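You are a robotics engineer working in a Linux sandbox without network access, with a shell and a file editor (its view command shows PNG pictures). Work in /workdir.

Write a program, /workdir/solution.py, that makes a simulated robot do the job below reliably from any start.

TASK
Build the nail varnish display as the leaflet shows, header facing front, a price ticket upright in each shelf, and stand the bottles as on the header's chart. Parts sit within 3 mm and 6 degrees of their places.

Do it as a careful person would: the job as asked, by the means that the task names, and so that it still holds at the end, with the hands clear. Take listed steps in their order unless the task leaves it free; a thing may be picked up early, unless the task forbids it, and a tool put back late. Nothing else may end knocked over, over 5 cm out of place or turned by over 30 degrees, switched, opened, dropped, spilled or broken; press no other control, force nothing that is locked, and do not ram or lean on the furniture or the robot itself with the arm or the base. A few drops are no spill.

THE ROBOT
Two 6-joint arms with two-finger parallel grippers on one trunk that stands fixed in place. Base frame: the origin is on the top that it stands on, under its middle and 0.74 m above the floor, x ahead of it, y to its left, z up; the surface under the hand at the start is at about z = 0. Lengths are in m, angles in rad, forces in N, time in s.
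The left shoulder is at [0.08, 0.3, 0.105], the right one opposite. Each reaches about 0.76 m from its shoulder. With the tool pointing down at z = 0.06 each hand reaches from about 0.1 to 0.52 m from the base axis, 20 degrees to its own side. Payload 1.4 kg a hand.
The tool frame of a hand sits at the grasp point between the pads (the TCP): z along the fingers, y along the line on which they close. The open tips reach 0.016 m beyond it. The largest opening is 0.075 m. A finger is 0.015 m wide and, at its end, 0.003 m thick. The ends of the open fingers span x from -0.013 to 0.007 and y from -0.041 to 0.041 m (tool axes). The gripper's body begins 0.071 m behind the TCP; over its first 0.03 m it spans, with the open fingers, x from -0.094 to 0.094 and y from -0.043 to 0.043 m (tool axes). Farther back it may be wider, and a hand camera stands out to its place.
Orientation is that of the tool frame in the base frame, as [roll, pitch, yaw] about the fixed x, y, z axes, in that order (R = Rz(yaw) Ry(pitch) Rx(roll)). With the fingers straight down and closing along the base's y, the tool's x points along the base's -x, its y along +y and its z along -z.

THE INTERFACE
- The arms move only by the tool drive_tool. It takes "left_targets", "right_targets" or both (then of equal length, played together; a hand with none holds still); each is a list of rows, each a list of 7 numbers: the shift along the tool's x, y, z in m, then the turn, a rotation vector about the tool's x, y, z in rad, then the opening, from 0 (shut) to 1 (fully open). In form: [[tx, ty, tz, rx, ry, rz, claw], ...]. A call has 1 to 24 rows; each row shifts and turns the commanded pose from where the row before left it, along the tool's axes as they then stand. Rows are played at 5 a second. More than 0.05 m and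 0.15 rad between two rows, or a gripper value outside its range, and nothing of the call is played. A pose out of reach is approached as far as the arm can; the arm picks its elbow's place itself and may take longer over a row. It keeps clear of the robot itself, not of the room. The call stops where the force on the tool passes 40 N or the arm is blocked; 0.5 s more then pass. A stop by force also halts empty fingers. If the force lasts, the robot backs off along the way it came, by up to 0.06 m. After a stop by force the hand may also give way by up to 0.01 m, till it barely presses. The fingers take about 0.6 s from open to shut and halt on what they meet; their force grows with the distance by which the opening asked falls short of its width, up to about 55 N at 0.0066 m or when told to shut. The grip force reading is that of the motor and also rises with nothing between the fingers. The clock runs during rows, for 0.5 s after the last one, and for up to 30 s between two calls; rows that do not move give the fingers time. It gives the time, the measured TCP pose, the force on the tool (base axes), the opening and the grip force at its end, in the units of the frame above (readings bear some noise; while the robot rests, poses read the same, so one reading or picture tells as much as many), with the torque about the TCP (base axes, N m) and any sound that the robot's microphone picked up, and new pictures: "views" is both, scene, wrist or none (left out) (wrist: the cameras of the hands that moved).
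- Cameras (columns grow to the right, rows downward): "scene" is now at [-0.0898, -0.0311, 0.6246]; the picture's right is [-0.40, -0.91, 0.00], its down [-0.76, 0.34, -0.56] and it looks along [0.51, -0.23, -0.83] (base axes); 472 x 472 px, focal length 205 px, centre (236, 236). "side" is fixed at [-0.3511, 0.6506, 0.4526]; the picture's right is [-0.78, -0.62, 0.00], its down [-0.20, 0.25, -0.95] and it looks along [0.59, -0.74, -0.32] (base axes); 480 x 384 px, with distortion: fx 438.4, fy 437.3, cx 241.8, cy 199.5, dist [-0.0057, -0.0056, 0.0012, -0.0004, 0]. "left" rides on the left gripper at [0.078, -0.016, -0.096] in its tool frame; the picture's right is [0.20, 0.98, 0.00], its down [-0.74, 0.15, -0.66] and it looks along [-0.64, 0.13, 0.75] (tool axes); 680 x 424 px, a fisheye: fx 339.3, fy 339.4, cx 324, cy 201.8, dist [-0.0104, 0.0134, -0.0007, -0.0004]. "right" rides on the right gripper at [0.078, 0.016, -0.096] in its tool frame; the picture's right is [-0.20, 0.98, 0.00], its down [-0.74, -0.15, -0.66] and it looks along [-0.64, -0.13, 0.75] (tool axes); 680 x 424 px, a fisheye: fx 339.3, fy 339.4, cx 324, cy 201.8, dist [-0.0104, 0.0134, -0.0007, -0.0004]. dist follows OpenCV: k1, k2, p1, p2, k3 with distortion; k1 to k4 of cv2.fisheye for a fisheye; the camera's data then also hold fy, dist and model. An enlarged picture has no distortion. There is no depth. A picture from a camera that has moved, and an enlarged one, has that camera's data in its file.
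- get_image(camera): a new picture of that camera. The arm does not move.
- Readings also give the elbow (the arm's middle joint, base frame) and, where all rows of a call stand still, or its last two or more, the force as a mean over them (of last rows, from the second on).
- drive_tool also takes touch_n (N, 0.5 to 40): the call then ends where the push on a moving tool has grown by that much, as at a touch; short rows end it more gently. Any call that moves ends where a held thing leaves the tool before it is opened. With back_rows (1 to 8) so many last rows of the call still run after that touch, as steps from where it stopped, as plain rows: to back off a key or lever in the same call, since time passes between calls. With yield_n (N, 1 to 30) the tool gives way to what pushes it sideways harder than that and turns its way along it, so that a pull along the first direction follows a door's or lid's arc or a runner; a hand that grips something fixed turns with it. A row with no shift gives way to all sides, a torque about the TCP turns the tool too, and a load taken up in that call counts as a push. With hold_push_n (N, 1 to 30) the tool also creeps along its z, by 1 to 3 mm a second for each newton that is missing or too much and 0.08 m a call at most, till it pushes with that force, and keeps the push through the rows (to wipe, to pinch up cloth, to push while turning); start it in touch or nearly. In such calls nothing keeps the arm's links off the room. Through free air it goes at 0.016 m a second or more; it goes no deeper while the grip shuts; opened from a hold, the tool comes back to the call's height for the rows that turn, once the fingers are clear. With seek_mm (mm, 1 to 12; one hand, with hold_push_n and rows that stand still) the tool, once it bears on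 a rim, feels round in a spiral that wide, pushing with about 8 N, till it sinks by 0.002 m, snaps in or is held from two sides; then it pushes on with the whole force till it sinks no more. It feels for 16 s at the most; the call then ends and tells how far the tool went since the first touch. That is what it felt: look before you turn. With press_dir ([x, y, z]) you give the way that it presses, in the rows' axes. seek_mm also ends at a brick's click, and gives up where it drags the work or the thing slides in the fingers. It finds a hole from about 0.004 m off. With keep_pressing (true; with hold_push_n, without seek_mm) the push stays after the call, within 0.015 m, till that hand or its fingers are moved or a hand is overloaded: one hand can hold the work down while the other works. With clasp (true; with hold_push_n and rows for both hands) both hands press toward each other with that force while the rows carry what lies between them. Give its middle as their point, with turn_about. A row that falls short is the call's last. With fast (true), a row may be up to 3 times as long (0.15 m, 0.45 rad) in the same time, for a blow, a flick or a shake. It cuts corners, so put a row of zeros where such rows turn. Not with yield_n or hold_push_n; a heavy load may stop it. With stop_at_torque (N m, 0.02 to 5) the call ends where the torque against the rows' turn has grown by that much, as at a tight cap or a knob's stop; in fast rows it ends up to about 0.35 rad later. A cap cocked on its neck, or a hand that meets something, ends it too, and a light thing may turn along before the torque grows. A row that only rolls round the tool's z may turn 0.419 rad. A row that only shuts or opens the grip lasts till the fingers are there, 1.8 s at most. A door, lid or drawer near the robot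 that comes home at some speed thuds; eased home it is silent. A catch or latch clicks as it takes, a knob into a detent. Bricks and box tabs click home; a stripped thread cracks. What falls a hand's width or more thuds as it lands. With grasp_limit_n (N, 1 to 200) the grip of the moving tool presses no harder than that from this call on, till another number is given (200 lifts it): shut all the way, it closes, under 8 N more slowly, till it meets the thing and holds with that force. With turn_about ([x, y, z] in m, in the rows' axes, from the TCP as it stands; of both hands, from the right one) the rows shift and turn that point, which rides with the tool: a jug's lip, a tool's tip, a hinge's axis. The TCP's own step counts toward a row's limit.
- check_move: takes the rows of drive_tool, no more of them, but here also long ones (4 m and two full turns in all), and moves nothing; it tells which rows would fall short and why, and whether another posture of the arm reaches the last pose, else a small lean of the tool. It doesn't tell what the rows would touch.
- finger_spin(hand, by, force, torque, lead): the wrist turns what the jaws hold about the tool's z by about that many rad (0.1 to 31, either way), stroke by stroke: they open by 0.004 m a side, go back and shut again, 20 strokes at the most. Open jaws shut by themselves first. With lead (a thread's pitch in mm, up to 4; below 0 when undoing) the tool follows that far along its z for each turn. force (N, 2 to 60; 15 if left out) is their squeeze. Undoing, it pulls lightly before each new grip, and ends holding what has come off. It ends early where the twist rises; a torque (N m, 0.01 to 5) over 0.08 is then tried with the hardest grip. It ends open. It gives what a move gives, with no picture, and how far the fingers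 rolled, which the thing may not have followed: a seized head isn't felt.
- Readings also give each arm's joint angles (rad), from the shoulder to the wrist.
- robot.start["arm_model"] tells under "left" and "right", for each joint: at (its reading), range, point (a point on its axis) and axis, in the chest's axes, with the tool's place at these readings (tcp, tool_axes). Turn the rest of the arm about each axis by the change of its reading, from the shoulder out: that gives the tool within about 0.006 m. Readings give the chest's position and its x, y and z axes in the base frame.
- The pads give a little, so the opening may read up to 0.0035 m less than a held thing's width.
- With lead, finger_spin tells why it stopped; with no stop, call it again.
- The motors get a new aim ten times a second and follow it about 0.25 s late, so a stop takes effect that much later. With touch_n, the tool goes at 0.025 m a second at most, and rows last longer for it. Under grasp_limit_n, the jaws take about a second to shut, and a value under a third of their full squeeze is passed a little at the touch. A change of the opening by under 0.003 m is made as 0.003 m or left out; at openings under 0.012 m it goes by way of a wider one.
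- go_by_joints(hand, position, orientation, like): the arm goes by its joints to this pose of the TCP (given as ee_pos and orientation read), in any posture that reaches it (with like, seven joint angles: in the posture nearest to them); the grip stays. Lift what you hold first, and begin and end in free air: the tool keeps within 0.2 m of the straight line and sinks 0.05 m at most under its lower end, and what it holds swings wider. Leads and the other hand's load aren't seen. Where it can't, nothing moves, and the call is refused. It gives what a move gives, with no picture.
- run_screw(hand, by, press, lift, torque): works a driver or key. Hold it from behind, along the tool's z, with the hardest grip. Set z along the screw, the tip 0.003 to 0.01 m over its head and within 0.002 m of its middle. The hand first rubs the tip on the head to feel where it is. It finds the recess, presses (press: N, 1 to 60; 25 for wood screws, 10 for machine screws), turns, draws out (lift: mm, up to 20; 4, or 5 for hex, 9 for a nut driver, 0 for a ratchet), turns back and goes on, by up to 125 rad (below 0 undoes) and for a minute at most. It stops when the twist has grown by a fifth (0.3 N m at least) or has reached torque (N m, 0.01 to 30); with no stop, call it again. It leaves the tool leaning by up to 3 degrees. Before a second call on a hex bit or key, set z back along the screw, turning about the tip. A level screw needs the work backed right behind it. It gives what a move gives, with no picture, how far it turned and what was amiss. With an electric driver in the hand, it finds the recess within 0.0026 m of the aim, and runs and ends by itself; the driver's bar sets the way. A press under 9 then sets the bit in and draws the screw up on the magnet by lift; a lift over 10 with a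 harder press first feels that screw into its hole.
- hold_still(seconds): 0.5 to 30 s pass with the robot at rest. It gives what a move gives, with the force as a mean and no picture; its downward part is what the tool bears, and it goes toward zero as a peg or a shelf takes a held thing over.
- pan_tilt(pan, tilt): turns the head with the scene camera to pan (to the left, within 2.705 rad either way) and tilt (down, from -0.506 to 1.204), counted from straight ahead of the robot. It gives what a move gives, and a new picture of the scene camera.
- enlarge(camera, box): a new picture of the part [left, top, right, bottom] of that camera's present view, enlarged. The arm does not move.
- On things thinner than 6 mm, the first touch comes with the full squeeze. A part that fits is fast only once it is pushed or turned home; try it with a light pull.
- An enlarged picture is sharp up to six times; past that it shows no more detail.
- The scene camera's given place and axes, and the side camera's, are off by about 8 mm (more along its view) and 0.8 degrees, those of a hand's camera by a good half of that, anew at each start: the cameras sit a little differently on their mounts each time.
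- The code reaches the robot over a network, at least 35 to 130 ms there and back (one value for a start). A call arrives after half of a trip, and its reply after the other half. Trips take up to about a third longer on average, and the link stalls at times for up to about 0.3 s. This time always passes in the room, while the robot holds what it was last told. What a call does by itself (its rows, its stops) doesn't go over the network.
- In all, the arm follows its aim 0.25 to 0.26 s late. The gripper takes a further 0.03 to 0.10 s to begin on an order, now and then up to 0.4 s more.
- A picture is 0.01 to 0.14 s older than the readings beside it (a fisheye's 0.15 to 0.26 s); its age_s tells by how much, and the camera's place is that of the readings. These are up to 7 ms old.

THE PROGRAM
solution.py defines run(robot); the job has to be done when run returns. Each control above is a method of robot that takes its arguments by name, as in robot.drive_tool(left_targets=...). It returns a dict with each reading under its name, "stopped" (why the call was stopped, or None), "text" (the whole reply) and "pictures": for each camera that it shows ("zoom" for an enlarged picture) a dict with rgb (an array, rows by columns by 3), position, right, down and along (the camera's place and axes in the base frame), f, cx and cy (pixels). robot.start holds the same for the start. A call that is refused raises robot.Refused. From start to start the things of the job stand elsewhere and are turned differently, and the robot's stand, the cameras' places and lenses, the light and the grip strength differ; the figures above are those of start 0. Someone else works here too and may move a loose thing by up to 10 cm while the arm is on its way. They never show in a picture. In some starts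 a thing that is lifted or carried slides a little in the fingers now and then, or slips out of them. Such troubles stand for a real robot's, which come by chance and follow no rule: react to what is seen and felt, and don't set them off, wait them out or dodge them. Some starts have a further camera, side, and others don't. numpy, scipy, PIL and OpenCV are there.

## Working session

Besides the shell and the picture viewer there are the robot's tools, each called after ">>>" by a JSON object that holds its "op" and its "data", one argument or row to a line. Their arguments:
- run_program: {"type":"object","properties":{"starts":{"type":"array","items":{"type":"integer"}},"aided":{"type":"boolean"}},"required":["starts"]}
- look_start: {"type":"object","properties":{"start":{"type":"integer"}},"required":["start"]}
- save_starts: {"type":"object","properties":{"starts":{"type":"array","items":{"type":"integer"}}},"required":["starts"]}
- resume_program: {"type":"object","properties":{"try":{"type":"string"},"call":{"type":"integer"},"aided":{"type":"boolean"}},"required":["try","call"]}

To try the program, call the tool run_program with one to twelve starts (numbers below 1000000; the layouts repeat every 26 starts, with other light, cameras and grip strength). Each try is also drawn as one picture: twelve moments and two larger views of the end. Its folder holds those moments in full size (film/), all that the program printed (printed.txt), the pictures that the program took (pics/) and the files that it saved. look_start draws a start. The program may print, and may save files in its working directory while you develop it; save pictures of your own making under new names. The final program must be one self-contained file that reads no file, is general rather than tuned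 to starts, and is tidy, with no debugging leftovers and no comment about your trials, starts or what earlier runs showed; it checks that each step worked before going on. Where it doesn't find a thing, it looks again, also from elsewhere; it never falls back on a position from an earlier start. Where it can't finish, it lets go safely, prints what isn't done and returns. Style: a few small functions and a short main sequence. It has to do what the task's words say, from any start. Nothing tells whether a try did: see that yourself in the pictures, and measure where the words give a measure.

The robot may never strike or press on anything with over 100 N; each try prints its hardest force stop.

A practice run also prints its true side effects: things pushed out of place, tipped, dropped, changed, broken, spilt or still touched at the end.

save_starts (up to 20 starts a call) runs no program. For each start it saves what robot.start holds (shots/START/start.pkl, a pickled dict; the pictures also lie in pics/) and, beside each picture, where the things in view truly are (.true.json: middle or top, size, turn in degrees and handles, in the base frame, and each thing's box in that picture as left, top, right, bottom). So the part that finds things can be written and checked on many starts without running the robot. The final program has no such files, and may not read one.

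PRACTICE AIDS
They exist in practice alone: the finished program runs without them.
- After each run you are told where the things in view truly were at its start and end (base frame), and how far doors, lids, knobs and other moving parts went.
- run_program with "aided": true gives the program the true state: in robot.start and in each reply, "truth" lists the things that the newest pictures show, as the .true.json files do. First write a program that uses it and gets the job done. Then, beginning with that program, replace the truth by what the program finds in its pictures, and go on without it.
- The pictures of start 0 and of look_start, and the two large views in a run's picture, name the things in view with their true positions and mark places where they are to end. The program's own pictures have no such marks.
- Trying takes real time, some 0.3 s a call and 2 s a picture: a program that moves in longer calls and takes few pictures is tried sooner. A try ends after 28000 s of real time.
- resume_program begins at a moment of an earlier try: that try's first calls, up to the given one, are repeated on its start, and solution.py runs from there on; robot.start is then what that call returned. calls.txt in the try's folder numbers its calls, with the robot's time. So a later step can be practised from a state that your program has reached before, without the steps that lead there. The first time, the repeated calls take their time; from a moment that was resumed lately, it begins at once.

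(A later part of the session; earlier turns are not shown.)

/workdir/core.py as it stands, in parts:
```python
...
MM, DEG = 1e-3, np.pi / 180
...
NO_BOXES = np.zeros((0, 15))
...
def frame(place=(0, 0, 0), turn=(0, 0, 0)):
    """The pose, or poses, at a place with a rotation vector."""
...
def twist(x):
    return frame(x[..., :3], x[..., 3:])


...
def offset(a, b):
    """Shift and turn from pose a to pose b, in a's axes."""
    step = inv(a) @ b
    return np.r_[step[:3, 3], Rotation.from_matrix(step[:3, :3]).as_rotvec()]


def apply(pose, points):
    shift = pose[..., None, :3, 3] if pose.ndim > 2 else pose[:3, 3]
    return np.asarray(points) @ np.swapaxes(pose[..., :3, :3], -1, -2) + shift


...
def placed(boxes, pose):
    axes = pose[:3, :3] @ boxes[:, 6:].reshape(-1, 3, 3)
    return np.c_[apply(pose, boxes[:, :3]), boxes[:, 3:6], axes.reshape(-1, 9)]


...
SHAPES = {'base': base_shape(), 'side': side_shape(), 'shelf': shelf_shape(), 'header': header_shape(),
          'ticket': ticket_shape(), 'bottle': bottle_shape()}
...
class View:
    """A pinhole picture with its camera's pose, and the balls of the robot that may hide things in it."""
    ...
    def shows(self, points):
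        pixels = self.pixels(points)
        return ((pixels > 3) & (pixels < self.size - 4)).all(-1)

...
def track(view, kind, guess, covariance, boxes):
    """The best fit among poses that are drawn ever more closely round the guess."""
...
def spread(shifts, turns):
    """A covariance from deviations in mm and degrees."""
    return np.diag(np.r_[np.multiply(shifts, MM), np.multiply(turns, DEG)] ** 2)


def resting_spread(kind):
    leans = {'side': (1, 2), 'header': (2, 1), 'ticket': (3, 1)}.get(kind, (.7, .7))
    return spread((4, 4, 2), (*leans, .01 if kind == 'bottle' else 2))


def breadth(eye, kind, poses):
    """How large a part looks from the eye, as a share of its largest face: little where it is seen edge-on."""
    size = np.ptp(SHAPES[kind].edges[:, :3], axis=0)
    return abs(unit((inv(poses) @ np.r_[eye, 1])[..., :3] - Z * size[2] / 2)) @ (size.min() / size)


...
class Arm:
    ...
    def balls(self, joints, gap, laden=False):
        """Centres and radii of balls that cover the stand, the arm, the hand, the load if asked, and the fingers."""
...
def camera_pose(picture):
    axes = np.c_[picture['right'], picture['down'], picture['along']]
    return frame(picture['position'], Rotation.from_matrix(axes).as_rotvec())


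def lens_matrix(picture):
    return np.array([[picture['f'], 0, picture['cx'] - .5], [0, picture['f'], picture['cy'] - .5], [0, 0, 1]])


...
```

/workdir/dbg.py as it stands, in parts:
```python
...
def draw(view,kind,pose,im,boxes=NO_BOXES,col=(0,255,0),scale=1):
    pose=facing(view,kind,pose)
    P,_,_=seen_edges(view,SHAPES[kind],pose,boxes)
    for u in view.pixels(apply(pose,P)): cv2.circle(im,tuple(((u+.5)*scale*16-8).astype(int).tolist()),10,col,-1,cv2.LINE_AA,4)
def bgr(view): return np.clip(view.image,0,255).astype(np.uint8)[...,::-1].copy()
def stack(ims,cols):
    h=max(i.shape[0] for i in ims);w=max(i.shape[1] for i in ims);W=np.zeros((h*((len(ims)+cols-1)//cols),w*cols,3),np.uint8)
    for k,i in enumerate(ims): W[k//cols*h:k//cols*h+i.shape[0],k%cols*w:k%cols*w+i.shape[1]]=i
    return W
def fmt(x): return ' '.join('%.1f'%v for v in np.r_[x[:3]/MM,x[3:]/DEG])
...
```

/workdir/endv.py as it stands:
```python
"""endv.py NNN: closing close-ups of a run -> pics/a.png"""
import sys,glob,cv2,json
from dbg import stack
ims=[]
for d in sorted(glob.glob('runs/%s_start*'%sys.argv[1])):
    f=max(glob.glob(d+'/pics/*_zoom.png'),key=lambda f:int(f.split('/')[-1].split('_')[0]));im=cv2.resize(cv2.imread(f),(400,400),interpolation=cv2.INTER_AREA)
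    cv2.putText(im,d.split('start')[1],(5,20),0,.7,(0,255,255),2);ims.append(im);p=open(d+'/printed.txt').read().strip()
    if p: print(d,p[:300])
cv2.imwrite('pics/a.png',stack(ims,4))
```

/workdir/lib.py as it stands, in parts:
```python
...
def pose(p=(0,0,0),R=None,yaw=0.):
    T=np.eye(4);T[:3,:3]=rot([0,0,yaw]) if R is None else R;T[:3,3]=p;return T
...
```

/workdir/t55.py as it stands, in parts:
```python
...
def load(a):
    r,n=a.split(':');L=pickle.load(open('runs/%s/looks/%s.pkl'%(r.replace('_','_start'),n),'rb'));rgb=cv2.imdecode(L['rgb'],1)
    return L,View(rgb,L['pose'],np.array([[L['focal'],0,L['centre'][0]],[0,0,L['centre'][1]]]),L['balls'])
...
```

```bash
cd /workdir; python3 endv.py 051; cat pv.py; ls runs/051_start504 runs/051_start504/pics | head -20; tail -n 260 runs/051_start504/calls.txt | cut -c1-110 | awk 'NR%1==0' | grep -v check_move | head -170
```

```text
runs/051_start504 Stopped: the header is not where it was
Not done: header 1, ticket 1, ticket 2, ticket 3, bottle 1, bottle 2, bottle 3, bottle 4, bottle 5, bottle 6, bottle 7, bottle 8, bottle 9
"""pv.py run_start t0 t1 n : program's own zoom pictures between two robot times"""
import sys,glob,cv2,numpy as np
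from dbg import stack
d='runs/'+sys.argv[1].replace('_','_start');C=[l.split() for l in open(d+'/calls.txt')]
E=[(int(c[0]),float(c[1])) for c in C if c[3]=='enlarge'];F=sorted(glob.glob(d+'/pics/*_zoom.png'),key=lambda f:int(f.split('/')[-1].split('_')[0]))
print(len(E),len(F));k=[i for i,e in enumerate(E) if float(sys.argv[2])<=e[1]<=float(sys.argv[3])];n=int(sys.argv[4]);ims=[]
for i in [k[int(j)] for j in np.linspace(0,len(k)-1,min(n,len(k)))]:
    im=cv2.resize(cv2.imread(F[i]),(340,340),interpolation=cv2.INTER_AREA);cv2.putText(im,'c%d %.0fs'%E[i],(5,20),0,.6,(0,255,255),2);ims.append(im)
cv2.imwrite('pics/a.png',stack(ims,4))
runs/051_start504:
calls.txt
film
film.png
pics
printed.txt
solution.py

runs/051_start504/pics:
000_left.json
000_left.png
000_right.json
000_right.png
000_scene.json
000_scene.png
000_side.json
000_side.png
011_scene.json
011_scene.png
012_zoom.json
332 514.5 s enlarge
333 514.5 s enlarge
334 514.6 s enlarge
335 514.7 s enlarge
336 514.8 s enlarge
337 514.9 s enlarge
339 531.2 s drive_tool
340 531.3 s enlarge
342 539.0 s drive_tool
344 543.4 s drive_tool
345 543.5 s enlarge
347 546.9 s drive_tool
349 550.6 s drive_tool
351 552.1 s drive_tool
353 554.8 s drive_tool
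354 554.9 s enlarge
356 559.8 s drive_tool
357 559.9 s enlarge
359 565.2 s drive_tool
361 569.9 s drive_tool
363 574.6 s drive_tool
364 574.7 s enlarge
366 577.3 s drive_tool
368 582.8 s drive_tool
370 586.0 s drive_tool
371 586.1 s enlarge
373 588.1 s drive_tool
375 589.6 s drive_tool
377 592.7 s drive_tool
378 592.8 s enlarge
380 594.5 s drive_tool
382 600.1 s drive_tool
383 600.2 s enlarge
385 603.8 s drive_tool
387 606.7 s drive_tool
389 610.4 s drive_tool
391 611.9 s drive_tool
393 614.4 s drive_tool
394 614.5 s enlarge
396 616.9 s drive_tool
398 622.4 s drive_tool
399 622.5 s enlarge
401 627.8 s drive_tool
403 632.6 s drive_tool
405 637.4 s drive_tool
406 637.4 s enlarge
408 639.7 s drive_tool
410 645.2 s drive_tool
412 648.2 s drive_tool
413 648.3 s enlarge
415 650.2 s drive_tool
417 651.7 s drive_tool
419 654.8 s drive_tool
420 654.9 s enlarge
422 656.6 s drive_tool
424 662.0 s drive_tool
426 663.3 s drive_tool
428 668.8 s drive_tool
429 668.9 s enlarge
431 672.6 s drive_tool
433 675.5 s drive_tool
435 678.4 s drive_tool
437 683.3 s drive_tool
439 686.2 s drive_tool
441 689.3 s drive_tool
443 690.5 s drive_tool
445 694.8 s drive_tool
447 696.6 s drive_tool
449 702.1 s drive_tool
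450 702.2 s get_image
451 702.3 s enlarge
452 702.4 s enlarge
453 702.5 s enlarge
454 702.6 s enlarge
455 702.7 s enlarge
456 702.8 s enlarge
457 702.9 s enlarge
458 703.0 s enlarge
460 713.7 s drive_tool
461 713.8 s enlarge
463 720.5 s drive_tool
465 725.5 s drive_tool
467 727.8 s drive_tool
469 733.3 s drive_tool
470 733.4 s enlarge
472 736.5 s drive_tool
474 739.6 s drive_tool
476 742.5 s drive_tool
478 743.6 s drive_tool
480 749.1 s drive_tool
482 752.5 s drive_tool
484 755.8 s drive_tool
486 757.1 s drive_tool
488 761.4 s drive_tool
490 763.2 s drive_tool
492 768.7 s drive_tool
493 768.8 s get_image
494 768.9 s enlarge
495 769.0 s enlarge
496 769.1 s enlarge
497 769.2 s enlarge
498 769.3 s enlarge
499 769.4 s enlarge
500 769.5 s enlarge
501 769.5 s enlarge
503 780.0 s drive_tool
504 780.1 s enlarge
506 786.6 s drive_tool
508 791.3 s drive_tool
510 793.7 s drive_tool
512 799.2 s drive_tool
513 799.3 s enlarge
515 800.9 s drive_tool
517 806.5 s drive_tool
518 806.6 s enlarge
520 808.2 s drive_tool
522 810.0 s drive_tool
524 815.5 s drive_tool
525 815.6 s enlarge
527 817.2 s drive_tool
529 819.1 s drive_tool
531 824.6 s drive_tool
532 824.7 s enlarge
534 826.4 s drive_tool
536 830.8 s drive_tool
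537 830.9 s enlarge
539 832.8 s drive_tool
541 838.3 s drive_tool
542 838.4 s get_image
543 838.5 s enlarge
544 838.6 s enlarge
545 838.7 s enlarge
546 838.8 s enlarge
547 838.9 s enlarge
548 839.0 s enlarge
549 839.1 s enlarge
550 839.2 s enlarge
552 850.2 s drive_tool
553 850.3 s enlarge
555 857.0 s drive_tool
557 861.7 s drive_tool
559 863.7 s drive_tool
561 869.2 s drive_tool
562 869.3 s enlarge
564 870.7 s drive_tool
566 876.2 s drive_tool
567 876.2 s get_image
568 876.4 s enlarge
569 876.5 s enlarge
570 876.5 s enlarge
571 876.6 s enlarge
572 876.8 s enlarge
573 876.9 s enlarge
574 876.9 s enlarge
575 877.0 s enlarge
577 887.6 s drive_tool
578 887.7 s enlarge
580 894.7 s drive_tool
582 899.2 s drive_tool
584 901.1 s drive_tool
586 906.6 s drive_tool
587 906.7 s enlarge
589 907.9 s drive_tool
591 913.4 s drive_tool
```

View /workdir/pics/a.png

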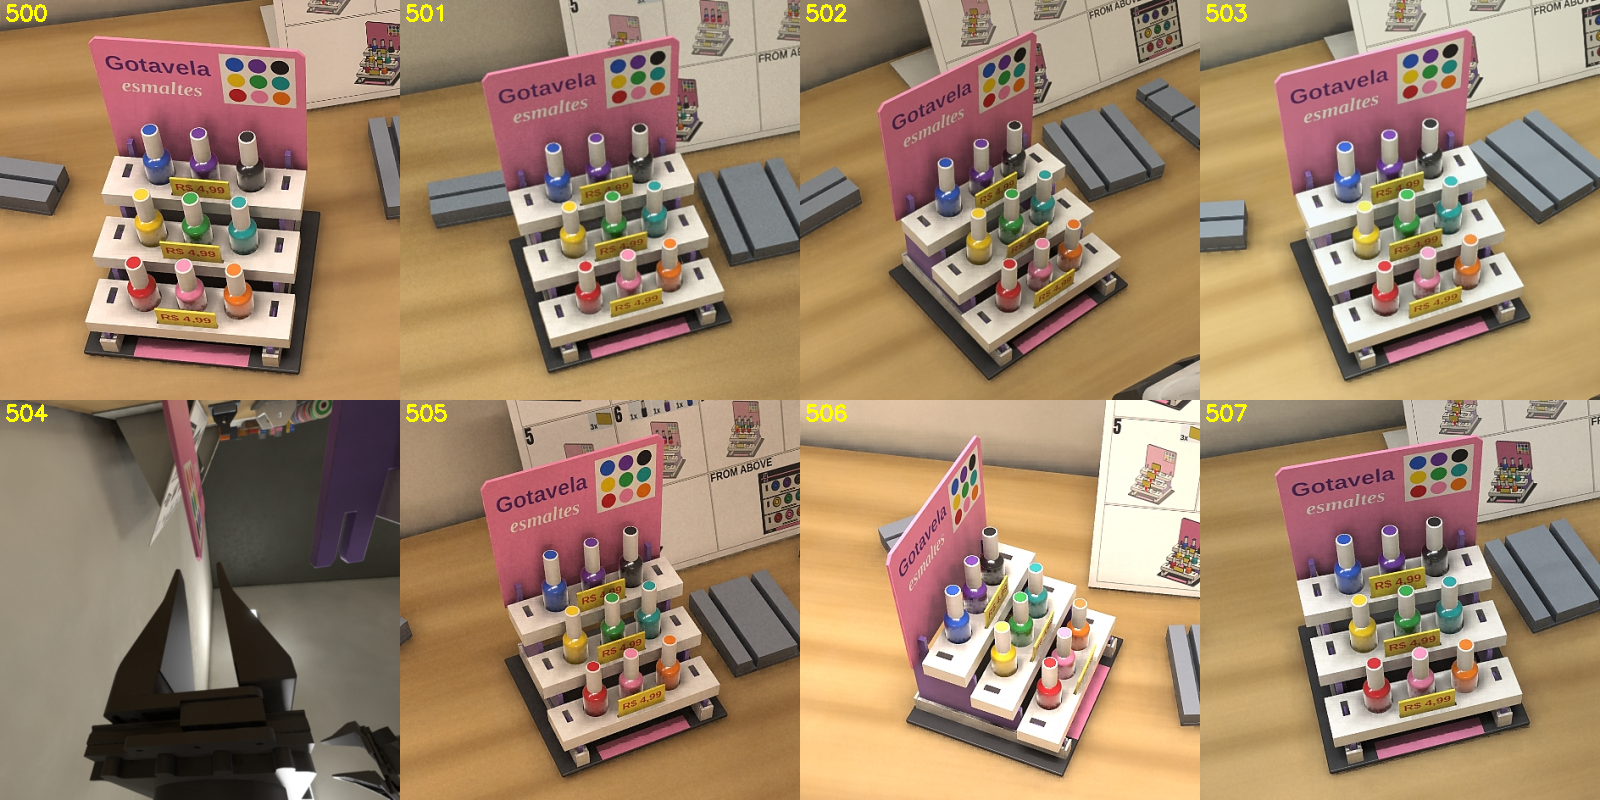

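```bash
cd /workdir && grep -A32 'MOVE header' runs/050_start322/log.txt | head -40 | cut -c1-200; echo; grep -A22 'MOVE header' runs/050_start318/log.txt | head -30 | cut -c1-200
```

```text
 671  538 c356 MOVE header 0 right 3.0 (556 296 6 y-89) -> (471 90 90 y-98) pad(68 0 95) w3 tilt 80
 679  552 c365 look 055 right he:0.66/0.58 
 689  570 c375   settle 6 -13.3 -0.9 -1.6 0.4 -0.8 -0.9 bias -0.7 1.3 7.3 0.3 -0.3 0.1
 691  575 c379 TROUBLE in grab the fingers missed the header
 705  582 c392 survey missing []
 712  594 c395 look 057 left  
 718  594 c395 err ba(24,4) si(-16,116) si(-18,172) sh(137,3) sh(60,-203) sh(-61,-250) he(21,5) ti(27,1) ti(28,0) ti(29,1) bo(25,1) bo(25,2) bo(26,-0) bo(26,1) bo(25,1) bo(24,3)
 718  594 c395 scene error -2.9 0.4 4.5 -0.2 0.5 -0.1
 719  594 c395 MOVE header 0 right 3.5 (557 297 6 y-89) -> (471 90 90 y-98) pad(68 0 95) w3 tilt 80
 729  613 c404 look 058 right he:0.76/0.77 
 733  622 c410   settle 6 6.7 1.3 0.7 -0.0 0.5 0.8 bias -0.6 2.2 -1.6 -0.2 0.4 0.1
 742  632 c417 look 059 right he*:0.75/0.30 
 743  632 c419 glance 060g ba:0.00/0.00 si0:0.85/0.04 si1:0.00/0.00 he*:0.83/0.78 base 0.0 0.0 0.0 0.0 0.0 -0.0 | load 2.0 -0.0 0.0 -0.0 1.4 0.0 | -0.2 0.0
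 743  632 c419   gap 2.1 hold 4.1 -1.2 4.3 -0.6 0.2 0.6
 750  637 c422 look 061 right he*:0.74/0.27 
 752  637 c424 glance 062g ba:0.71/0.40 si0:0.60/0.18 si1:0.66/0.19 he*:0.84/0.85 base 1.6 -1.1 2.8 0.1 -0.1 -0.2 | load -4.9 -0.6 0.1 0.1 0.7 -0.4 | -1.2 -0.5
 768  653 c431 look 063 right he*:0.80/0.25 
 770  653 c433 glance 064g ba:0.71/0.42 si0:0.67/0.23 si1:0.62/0.25 he*:0.84/0.86 base 1.6 -1.2 3.0 0.1 -0.1 -0.2 | load -1.4 0.2 -1.3 0.2 1.1 -0.7 | -0.9 -0.3
 780  661 c437    peck goal 12 1.8 -0.6 13.5 0.0 -0.1 -0.1 aside [0. 0.] way 0
 784  664 c439    peck goal 4 0.9 -1.1 5.6 0.1 0.2 -0.1 aside [0. 0.] way 0
 790  668 c441    peck goal -3 -0.3 -1.3 0.1 0.0 -0.0 0.2 aside [0. 0.] way 0
 790  668 c441   lower 0.1 calls 11
 791  668 c442 look 065 right he*:0.76/0.27 
 793  668 c444 glance 066g ba:0.69/0.41 si0:0.70/0.12 si1:0.51/0.14 he*:0.87/0.73 base 1.6 -1.1 2.9 0.1 -0.1 -0.2 | load -2.1 0.9 0.7 0.2 1.8 -1.0 | -1.1 -0.9
 802  676 c451 look 067 right he0:0.77/0.74 
 802  676 c451   placed -0.6 0.7 -0.1 0.1 -0.4 0.3
 802  676 c451 CHECKPOINT
 802  676 c451 MOVE ticket 0 right 2.0 (474 -237 6 y-122) -> (423 97 92 y-98) pad(-10 0 26) w2 tilt 45
 807  683 c456 look 068 right ba:0.66/0.10 ti:0.72/0.78 
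 820  700 c469 look 069 right ba:0.65/0.10 ti*:0.65/0.55 sh2:0.73/1.00 
 820  700 c469   gap 0.9 hold -0.6 -0.2 -1.4 0.3 -0.4 -0.3
 830  708 c474 look 070 right ti*:0.69/0.40 sh2:0.76/0.82 
 845  723 c481 look 071 right ti*:0.73/0.41 sh2:0.76/0.79 
 855  731 c485    peck goal 2 -3.2 0.4 10.2 0.3 1.2 0.4 aside [0. 0.] way 1
 856  731 c486 look 072 right ti*:0.78/0.34 sh2:0.70/0.82 
 856  731 c486    peck goal 2 -1.6 -1.1 10.5 0.3 1.3 0.5 aside [0. 0.] way 1
 866  738 c490    peck goal 2 -2.7 -0.1 10.5 0.2 1.2 0.5 aside [ 1.8 -0.3] way 1
 867  738 c491 look 073 right ti*:0.80/0.25 sh2:0.72/0.81 
 867  738 c491    peck goal 2 -1.7 1.7 10.4 0.2 1.3 0.4 aside [ 1.8 -0.3] way 1
 878  746 c495    peck goal 2 1.0 0.4 7.5 0.3 0.7 0.0 aside [ 2.7 -1. ] way 1

1233  780 c493 MOVE header 0 right 2.4 (468 193 6 y-110) -> (394 -28 90 y-114) pad(45 0 115) w3 tilt 50
1241  795 c502 look 074 right he:0.72/0.67 
1251  815 c514   settle 6 10.5 1.3 7.6 -0.2 1.3 0.3 bias -1.0 0.7 5.6 0.5 -0.2 0.0
1253  821 c518 TROUBLE in grab the fingers missed the header
1265  827 c529 survey missing []
1271  838 c532 look 076 left ba:0.60/0.40 
1276  838 c532 err ba(-23,13) si(-122,131) si(-118,187) sh(115,-42) sh(-61,-211) sh(-265,-112) he(-7,2) ti(-3,-5) ti(-3,-5) ti(-5,-6) bo(-5,-5) bo(-6,-6) bo(-5,-6) bo(-5,-5) bo(-6,-5) bo(-4,-5)
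1276  838 c532 scene error 1.1 0.3 -6.8 -0.1 -0.4 -0.1
1276  838 c532 MOVE header 0 right 2.1 (469 199 6 y-115) -> (394 -28 90 y-114) pad(22 0 115) w3 tilt 50
1286  858 c541 look 077 right he:0.75/0.76 
1290  867 c547   settle 6 4.7 -0.8 3.9 -0.2 0.7 0.2 bias 0.5 -0.7 -0.3 -0.1 0.4 -0.2
1301  880 c556 look 078 right he*:0.73/0.57 
1303  880 c558 glance 079g ba:0.00/0.00 si0:0.00/0.00 si1:0.00/0.00 he*:0.82/0.73 base -0.0 0.0 0.0 0.0 0.0 0.0 | load 1.2 -0.0 0.0 -0.0 -1.1 0.0 | 0.0 0.0
1303  880 c558   gap 2.2 hold -1.1 -1.0 2.8 -0.2 -0.1 -0.4
1310  887 c561 look 080 right he*:0.79/0.61 si0:0.84/0.09 
1311  887 c563 glance 081g ba:0.66/0.42 si0:0.64/0.20 si1:0.61/0.21 he*:0.81/0.81 base 0.3 0.9 0.0 0.2 -0.0 0.4 | load 0.5 0.9 -1.2 0.3 0.2 -0.7 | -1.3 -0.0
1330  903 c570 look 082 right he*:0.76/0.62 si0:0.66/0.06 
1332  903 c572 glance 083g ba:0.66/0.42 si0:0.61/0.25 si1:0.59/0.26 he*:0.81/0.81 base 0.3 0.8 0.0 0.1 -0.1 0.4 | load -1.0 -0.5 -2.2 0.1 -0.1 -0.3 | -0.9 -0.4
1344  912 c576    peck goal 12 0.2 -2.4 12.4 -0.2 -0.3 0.2 aside [0. 0.] way 0
1348  916 c578    peck goal 4 1.2 -0.6 4.5 -0.1 -0.2 0.0 aside [0. 0.] way 0
1353  919 c580    peck goal -3 -0.9 -0.4 -0.7 -0.0 0.4 0.1 aside [0. 0.] way 0
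1353  919 c580   lower -0.7 calls 11
1354  919 c581 look 084 right he*:0.80/0.58 si0:0.85/0.09 
1356  919 c583 glance 085g ba:0.66/0.43 si0:0.55/0.12 si1:0.60/0.12 he*:0.82/0.77 base 0.2 1.0 -0.2 0.2 -0.0 0.4 | load -0.7 -0.6 -1.7 -0.0 0.2 -0.5 | -0.2 -0.2
1364  927 c590 look 086 right he0:0.68/0.76 
1364  927 c590   placed 0.1 0.1 0.7 0.2 -0.1 0.6
1364  927 c590 CHECKPOINT
1365  927 c590 MOVE ticket 0 right 1.8 (414 -357 6 y-108) -> (349 -8 92 y-114) pad(0 0 26) w2 tilt 15
1370  935 c595 look 087 right ba:0.51/0.26 ti:0.64/0.82 
1384  958 c612 look 088 right ba:0.50/0.32 ti*:0.79/0.49 sh2:0.63/0.37 
```

```bash
cd /workdir && python3 - <<'E'
import glob,cv2,numpy as np,json
from dbg import stack
d='runs/051_start504';C=[l.split() for l in open(d+'/calls.txt')]
E=[(int(c[0]),float(c[1])) for c in C if c[3]=='enlarge'];F=sorted(glob.glob(d+'/pics/*_zoom.png'),key=lambda f:int(f.split('/')[-1].split('_')[0]))
ims=[]
for (c,t),f in zip(E,F):
    if c in (429,461,470,504,513,518,525,532,537,553,562,587):
        im=cv2.resize(cv2.imread(f),(400,400),interpolation=cv2.INTER_AREA);cv2.putText(im,'c%d %.0fs'%(c,t),(5,20),0,.6,(0,255,255),2);ims.append(im)
        j=json.load(open(f[:-4]+'.json'));print(c,f,np.round(j['position'],3),np.round(j['along'],2))
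cv2.imwrite('pics/a.png',stack(ims,4))
E
grep -n "^3[5-9][0-9] " runs/050_start322/joints.txt | cut -c1-220
```

```text
429 runs/051_start504/pics/467_zoom.png [0.513 0.055 0.076] [0.09 0.82 0.56]
461 runs/051_start504/pics/500_zoom.png [0.326 0.337 0.348] [ 0.73 -0.38 -0.57]
470 runs/051_start504/pics/509_zoom.png [0.511 0.078 0.08 ] [0.03 0.83 0.56]
504 runs/051_start504/pics/544_zoom.png [0.425 0.247 0.272] [ 0.42  0.61 -0.67]
513 runs/051_start504/pics/553_zoom.png [0.496 0.078 0.092] [0.08 0.82 0.56]
518 runs/051_start504/pics/558_zoom.png [0.474 0.058 0.09 ] [0.16 0.81 0.56]
525 runs/051_start504/pics/566_zoom.png [0.497 0.09  0.064] [0.05 0.73 0.69]
532 runs/051_start504/pics/573_zoom.png [0.476 0.061 0.092] [0.16 0.81 0.56]
537 runs/051_start504/pics/578_zoom.png [0.5   0.085 0.066] [0.05 0.73 0.69]
553 runs/051_start504/pics/594_zoom.png [0.388 0.253 0.331] [ 0.46  0.49 -0.74]
562 runs/051_start504/pics/603_zoom.png [0.499 0.079 0.095] [0.07 0.82 0.58]
587 runs/051_start504/pics/628_zoom.png [0.498 0.08  0.094] [0.07 0.82 0.57]
110:351 left 4 | -28.24 27.43 73.28 72.64 -19.24 69.88 | -0.03 0.03 -0.09 0.09 -0.01 0.09 | 2.21 -1.24 1.49 -0.36 -0.45 0.09 | 2.10 -0.50 0.70 | 42.4 1
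111:353 left 3 | -28.24 27.43 73.28 72.64 -19.24 69.88 | 0.03 -0.00 -0.09 -0.09 -0.05 0.01 | 2.21 -1.24 1.49 -0.36 -0.45 0.09 | 1.40 -0.20 -0.20 | 57.4 0
112:355 left 12 | -26.89 27.54 67.02 79.08 -19.45 71.29 | -0.28 -0.04 -0.23 -0.35 0.09 -0.22 | 2.21 -1.24 1.49 -0.36 -0.45 0.09 | -1.20 0.10 -0.50 | 57.4 0
113:358 right 3 | 0.06 -26.98 69.92 15.04 -0.01 -0.02 | 2.13 0.92 -1.60 0.65 -1.92 -0.92 | 0.17 1.74 6.16 0.79 -0.37 0.02 | -1.00 1.50 -0.70 | 23.4 0
114:360 left 24 | 0.00 -27.00 70.00 15.00 0.00 0.00 | -0.02 0.65 -1.51 1.40 -1.07 -0.20 | 2.21 -1.24 1.49 -0.36 -0.45 0.09 | -0.50 -1.10 0.00 | 57.4 0
115:364 right 27 | 32.82 55.68 59.38 -7.75 56.66 -13.14 | -0.18 -1.29 -0.94 0.09 -0.67 1.26 | 0.17 1.74 6.16 0.79 -0.37 0.02 | 0.10 -0.40 1.30 | 23.4 0
116:367 right 15 | 33.46 57.35 55.43 -4.61 56.10 -13.25 | -0.02 -0.68 -0.30 -1.50 -0.11 0.88 | 0.17 1.74 6.16 0.79 -0.37 0.02 | -4.60 -3.30 -0.50 | 23.4 0
117:369 right 13 | 33.46 57.35 55.43 -4.61 56.10 -13.25 | 0.01 -0.08 0.60 -0.54 0.19 0.05 | -1.48 0.52 -4.68 -0.29 0.59 0.22 | -3.10 -2.10 -0.80 | 23.4 0
118:371 right 21 | 37.65 69.73 33.97 2.75 52.10 -11.13 | -0.02 0.71 0.87 -0.12 0.21 -0.04 | -0.97 0.63 -3.78 -0.32 0.56 0.13 | -1.10 -0.40 -0.80 | 23.4 0
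119:373 right 13 | 37.65 69.73 33.97 2.75 52.10 -11.13 | -0.06 1.14 -0.40 -0.05 0.12 0.08 | 0.05 1.51 7.39 0.36 -0.35 -0.00 | 3.90 3.00 -0.30 | 23.4 0
120:375 right 12 | 37.65 69.73 33.97 2.75 52.10 -11.13 | 0.01 -0.54 -1.08 0.24 -0.22 0.19 | -0.32 1.57 12.00 0.57 -0.67 -0.02 | 2.80 1.20 0.70 | 23.4 0
121:377 right 3 | 37.71 69.08 32.65 3.20 51.88 -11.13 | -0.07 0.25 -0.01 -0.05 0.11 0.15 | -0.97 0.63 -3.78 -0.32 0.56 0.13 | 3.70 1.20 0.90 | 23.4 0
122:379 right 18 | 33.11 55.87 56.08 -5.11 56.35 -13.10 | 0.16 2.39 -0.44 0.48 -0.07 0.37 | -0.97 0.63 -3.78 -0.32 0.56 0.13 | 5.00 2.00 -0.20 | 23.4 0
123:383 right 26 | 0.00 -27.00 70.00 15.00 0.00 0.00 | -1.98 -1.20 1.77 -1.81 3.19 0.57 | -0.97 0.63 -3.78 -0.32 0.56 0.13 | -0.50 0.90 1.40 | 23.4 0
124:394 left 20 | 3.16 8.19 90.24 53.70 -0.30 -76.75 | -0.23 -0.88 -0.94 -0.63 0.19 0.61 | 2.21 -1.24 1.49 -0.36 -0.45 0.09 | -0.30 -0.40 0.50 | 57.4 0
125:397 right 3 | 0.00 -27.00 70.00 15.00 -0.00 -0.00 | -1.89 -1.19 1.98 -1.72 2.89 0.52 | -0.97 0.63 -3.78 -0.32 0.56 0.13 | 0.50 1.50 0.70 | 23.4 0
126:399 left 20 | 0.00 -27.00 70.00 15.00 0.00 0.00 | 0.72 0.42 -0.11 0.16 -0.35 -1.49 | 2.21 -1.24 1.49 -0.36 -0.45 0.09 | -0.20 -0.60 -0.80 | 57.4 0
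```

View /workdir/pics/a.png

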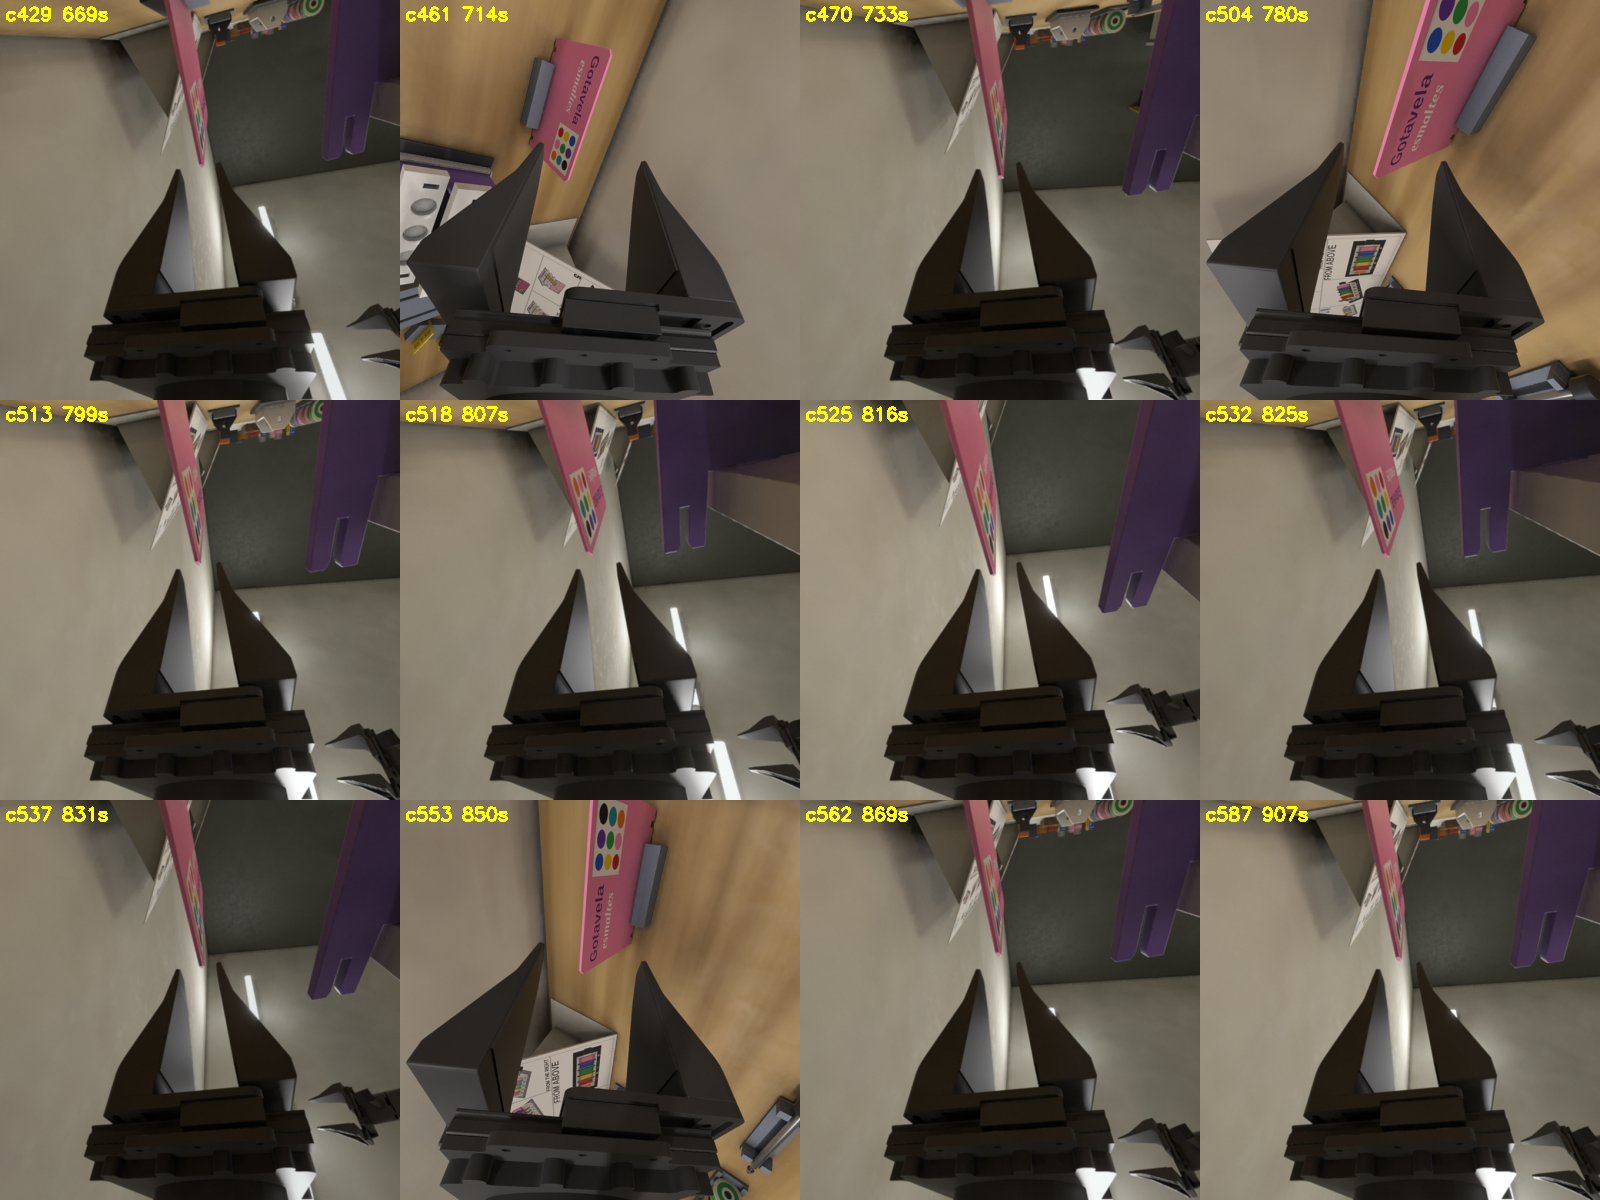

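```bash
cd /workdir && cat > t70.py <<'E'
import glob,json
from dbg import *
import core
d='runs/051_start504';C=[l.split() for l in open(d+'/calls.txt')]
E=[(int(c[0]),float(c[1])) for c in C if c[3]=='enlarge'];F=sorted(glob.glob(d+'/pics/*_zoom.png'),key=lambda f:int(f.split('/')[-1].split('_')[0]))
ims=[];V={}
for (c,t),f in zip(E,F):
    if c in (429,470,513,518,525,532,537,562,587):
        j=json.load(open(f[:-4]+'.json'));rgb=cv2.imread(f)[...,::-1].copy()
        view=View(rgb,camera_pose(j),lens_matrix(j),np.array([[9,9,9,.001]]))
        P=frame((.536,.292,.006),Z*-90*DEG) if c==429 else frame((.528,.291,.006),Z*-93*DEG)
        hb=placed(SHAPES['header'].holder,P)
        fits=[track(view,'header',P,spread((15,25,15),(3,3,4)),NO_BOXES) for _ in range(14)]
        b=max(fits,key=lambda f:f.merit)
        for _ in range(3): b=max([b]+[track(view,'header',b.pose,spread((5,5,5),(2,2,2)),NO_BOXES) for _ in range(3)],key=lambda f:f.merit)
        print(c,'best q %.2f'%b.quality,fmt(offset(P,b.pose)),'breadth %.2f'%breadth(view.eye,'header',b.pose))
        V[c]=(view,b.pose)
        im=bgr(view);draw(view,'header',b.pose,im,NO_BOXES,(0,255,0));ims.append(cv2.resize(im[:400,150:500],(350,400)))
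        for k in range(5):
            g=b.pose@twist(np.random.normal(0,1,6)*np.r_[[3*MM]*3,[.7*DEG]*3])
            for m in (1,):
                f=track(view,'header',g,resting_spread('header')*m,placed(SHAPES['header'].holder,g));print('    q %.2f plain %d'%(f.quality,f.plain),fmt(offset(b.pose,f.pose)))
cv2.imwrite('pics/a.png',stack(ims,5));pickle.dump(V,open('pics/v504.pkl','wb'))
E
python3 t70.py
```

```text
429 best q 0.61 -12.9 -9.0 31.6 1.8 2.2 2.3 breadth 0.11
    q 0.62 plain 0 -1.6 0.2 0.3 0.1 0.0 0.0
    q 0.62 plain 0 -0.4 0.0 -0.0 0.0 -0.2 0.0
    q 0.46 plain 0 3.8 1.2 6.0 -0.1 -1.3 0.8
    q 0.62 plain 0 -0.8 0.1 0.1 0.0 -0.1 0.0
    q 0.68 plain 0 -2.8 0.4 -5.2 -0.2 0.0 -0.1
470 best q 0.80 -24.4 8.3 17.6 6.1 -4.7 -0.5 breadth 0.05
    q 0.81 plain 0 -2.5 3.1 -4.1 -0.1 -0.8 -2.1
    q 0.80 plain 0 -2.0 0.6 3.2 -0.0 -0.4 -0.4
    q 0.79 plain 0 1.9 -0.7 1.8 -0.0 -0.3 0.4
    q 0.79 plain 0 0.7 0.6 2.1 -0.0 -0.4 -0.4
    q 0.81 plain 0 -3.0 3.0 -0.7 -0.2 -0.9 -2.0
513 best q 0.38 5.5 -14.4 -0.9 2.4 0.8 -0.4 breadth 0.03
    q 0.41 plain 0 0.3 -0.7 0.2 -0.1 -0.3 0.3
    q 0.28 plain 0 0.9 3.3 3.9 0.6 0.3 0.0
    q 0.43 plain 0 0.8 -0.1 4.0 -0.1 0.9 -0.1
    q 0.35 plain 0 -0.2 -1.7 -0.4 -0.3 0.8 0.8
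    q 0.31 plain 0 1.1 10.4 6.6 3.0 0.1 3.1
518 best q 0.33 1.2 2.9 18.5 5.6 0.6 -4.6 breadth 0.10
    q 0.53 plain 0 -0.5 -1.2 -3.5 -0.2 -0.5 0.7
    q 0.51 plain 0 4.7 -1.3 -4.2 -0.3 -0.4 0.2
    q 0.52 plain 0 0.5 -2.3 3.1 -0.1 0.2 1.4
    q 0.39 plain 0 -1.7 0.1 -4.6 -0.2 0.1 -0.2
    q 0.55 plain 0 3.5 -0.9 -0.8 -0.3 -0.7 0.1
525 best q 0.44 -6.1 -14.0 0.0 2.9 -0.3 -0.5 breadth 0.03
    q 0.52 plain 0 -1.9 1.9 0.6 0.3 0.4 -0.9
    q 0.26 plain 0 0.1 -1.9 -1.8 0.3 -0.6 1.6
    q 0.31 plain 0 0.8 0.2 0.2 0.3 -0.7 0.2
    q 0.20 plain 0 1.4 -2.3 0.7 0.3 -0.0 1.9
    q 0.48 plain 0 1.3 0.4 -2.7 0.3 -0.5 0.1
532 best q 0.22 -4.2 -2.9 2.4 6.0 0.6 -2.2 breadth 0.10
    q 0.34 plain 0 0.3 -5.4 -2.9 0.2 -1.2 -2.3
    q 0.19 plain 0 0.4 0.1 -2.3 0.3 0.4 -0.2
    q 0.34 plain 0 0.9 -6.1 -3.0 0.4 0.5 -1.7
    q 0.35 plain 0 2.2 -5.0 -3.1 0.2 -1.0 -2.7
    q 0.33 plain 0 1.5 -6.3 4.1 0.3 1.2 -1.7
537 best q 0.42 22.0 -15.1 84.1 0.6 -8.1 -1.7 breadth 0.04
    q 0.40 plain 0 -1.4 0.5 0.8 -0.7 -0.1 -0.5
    q 0.41 plain 0 2.2 0.9 -1.9 -0.1 1.5 -0.5
    q 0.41 plain 0 -0.7 0.7 -2.4 -0.2 -0.2 -0.5
    q 0.38 plain 0 -2.0 0.6 5.1 -1.1 1.5 -0.7
    q 0.41 plain 0 -2.4 0.5 1.4 -0.4 0.6 -0.5
562 best q 0.39 9.6 -15.4 1.3 0.7 1.3 -0.8 breadth 0.03
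    q 0.41 plain 0 -0.9 2.6 4.9 0.5 -0.4 -1.1
    q 0.45 plain 0 2.7 -0.6 -0.4 -2.2 0.6 -2.7
    q 0.37 plain 0 2.8 -1.4 6.0 0.3 -0.4 1.2
    q 0.37 plain 0 -2.2 -4.4 -2.5 -1.9 0.5 -0.0
    q 0.34 plain 0 5.3 -0.5 -5.7 0.2 0.1 0.7
587 best q 0.31 0.5 -13.1 -0.7 1.9 0.1 -0.8 breadth 0.02
    q 0.51 plain 0 -0.9 10.9 0.7 3.3 0.3 3.1
    q 0.40 plain 0 1.0 -2.2 2.1 -2.2 0.2 -0.6
    q 0.39 plain 0 2.4 -0.7 2.1 -0.2 -0.1 0.2
    q 0.24 plain 0 0.9 -1.5 1.9 0.9 0.2 0.5
    q 0.38 plain 0 -3.2 -1.2 2.6 -0.6 0.9 -0.0
```

View /workdir/pics/a.png

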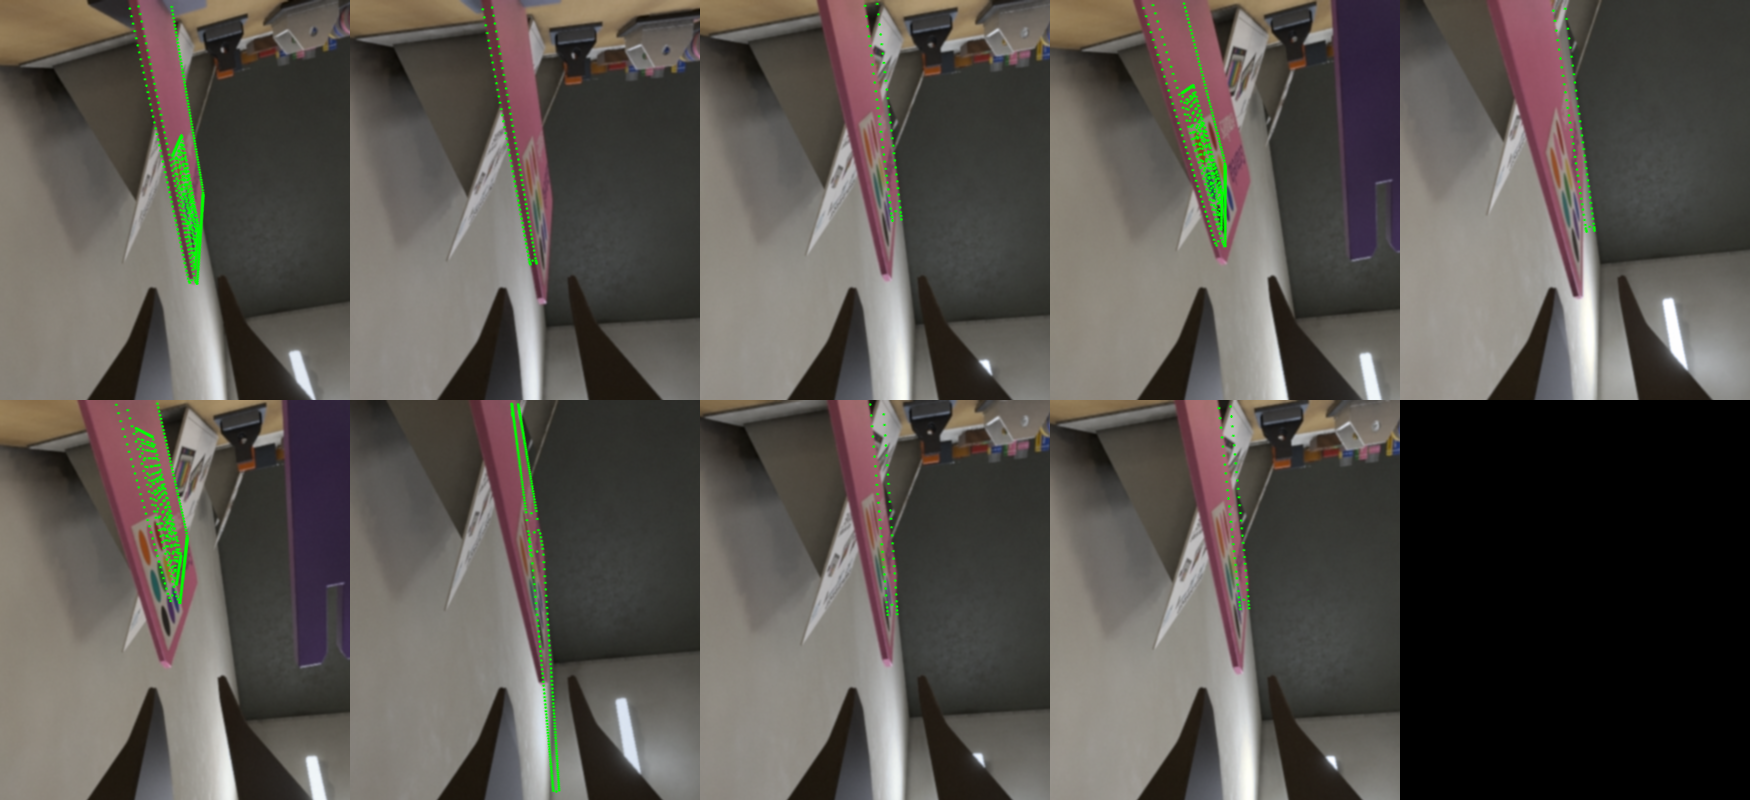

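```bash
cd /workdir && cat > t71.py <<'E'
import glob,json
from dbg import *
d='runs/051_start504';C=[l.split() for l in open(d+'/calls.txt')]
E=[(int(c[0]),float(c[1])) for c in C if c[3]=='enlarge'];F=sorted(glob.glob(d+'/pics/*_zoom.png'),key=lambda f:int(f.split('/')[-1].split('_')[0]))
ims=[];P=frame((.533,.292,.006),Z*-91*DEG)
for (c,t),f in zip(E,F):
    j=json.load(open(f[:-4]+'.json'))
    scene=j['position'][0]<0
    if not(scene or c in (461,504,553)): continue
    view=View(cv2.imread(f)[...,::-1].copy(),camera_pose(j),lens_matrix(j),np.array([[9,9,9,.001]]))
    sh=view.shows(apply(P,SHAPES['header'].balls[:,:3])).mean()
    if sh<.45: continue
    hb=placed(SHAPES['header'].holder,P)
    b=max([track(view,'header',P,spread((15,15,15),(4,2,4)),hb) for _ in range(10)],key=lambda f:f.merit)
    for _ in range(2): b=max([b]+[track(view,'header',b.pose,spread((5,5,5),(3,2,2)),hb) for _ in range(3)],key=lambda f:f.merit)
    print(c,'scene' if scene else 'left','shown %.2f q %.2f'%(sh,b.quality),fmt(offset(P,b.pose)))
    im=bgr(view);draw(view,'header',b.pose,im,hb,(0,255,0));im=cv2.resize(im,(400,400));cv2.putText(im,'c%d'%c,(5,20),0,.6,(0,255,255),2);ims.append(im)
cv2.imwrite('pics/a.png',stack(ims,4))
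E
python3 t71.py; ls runs/051_start504/film | tail -4
```

```text
12 scene shown 1.00 q 0.81 -18.2 -15.4 -1.7 -2.6 0.7 1.8
247 scene shown 1.00 q 0.81 -18.1 -15.4 -1.7 -2.6 0.7 1.8
332 scene shown 1.00 q 0.81 -18.1 -15.5 -1.7 -2.6 0.6 1.8
453 scene shown 1.00 q 0.80 -17.4 -15.8 -1.1 2.7 0.6 1.6
461 left shown 1.00 q 0.79 9.8 0.6 -6.2 4.3 -2.5 1.9
496 scene shown 1.00 q 0.78 -15.7 -18.0 -1.0 2.6 0.4 -1.1
504 left shown 0.85 q 0.86 7.3 5.7 10.2 4.2 -2.6 -1.3
545 scene shown 1.00 q 0.78 -15.7 -17.9 -0.9 2.7 0.4 -1.1
553 left shown 0.98 q 0.84 9.9 6.2 9.3 3.9 -2.5 -0.6
570 scene shown 1.00 q 0.78 -15.8 -17.9 -0.9 2.7 0.5 -1.1
08_543s.png
09_675s.png
10_769s.png
11_913s.png
```

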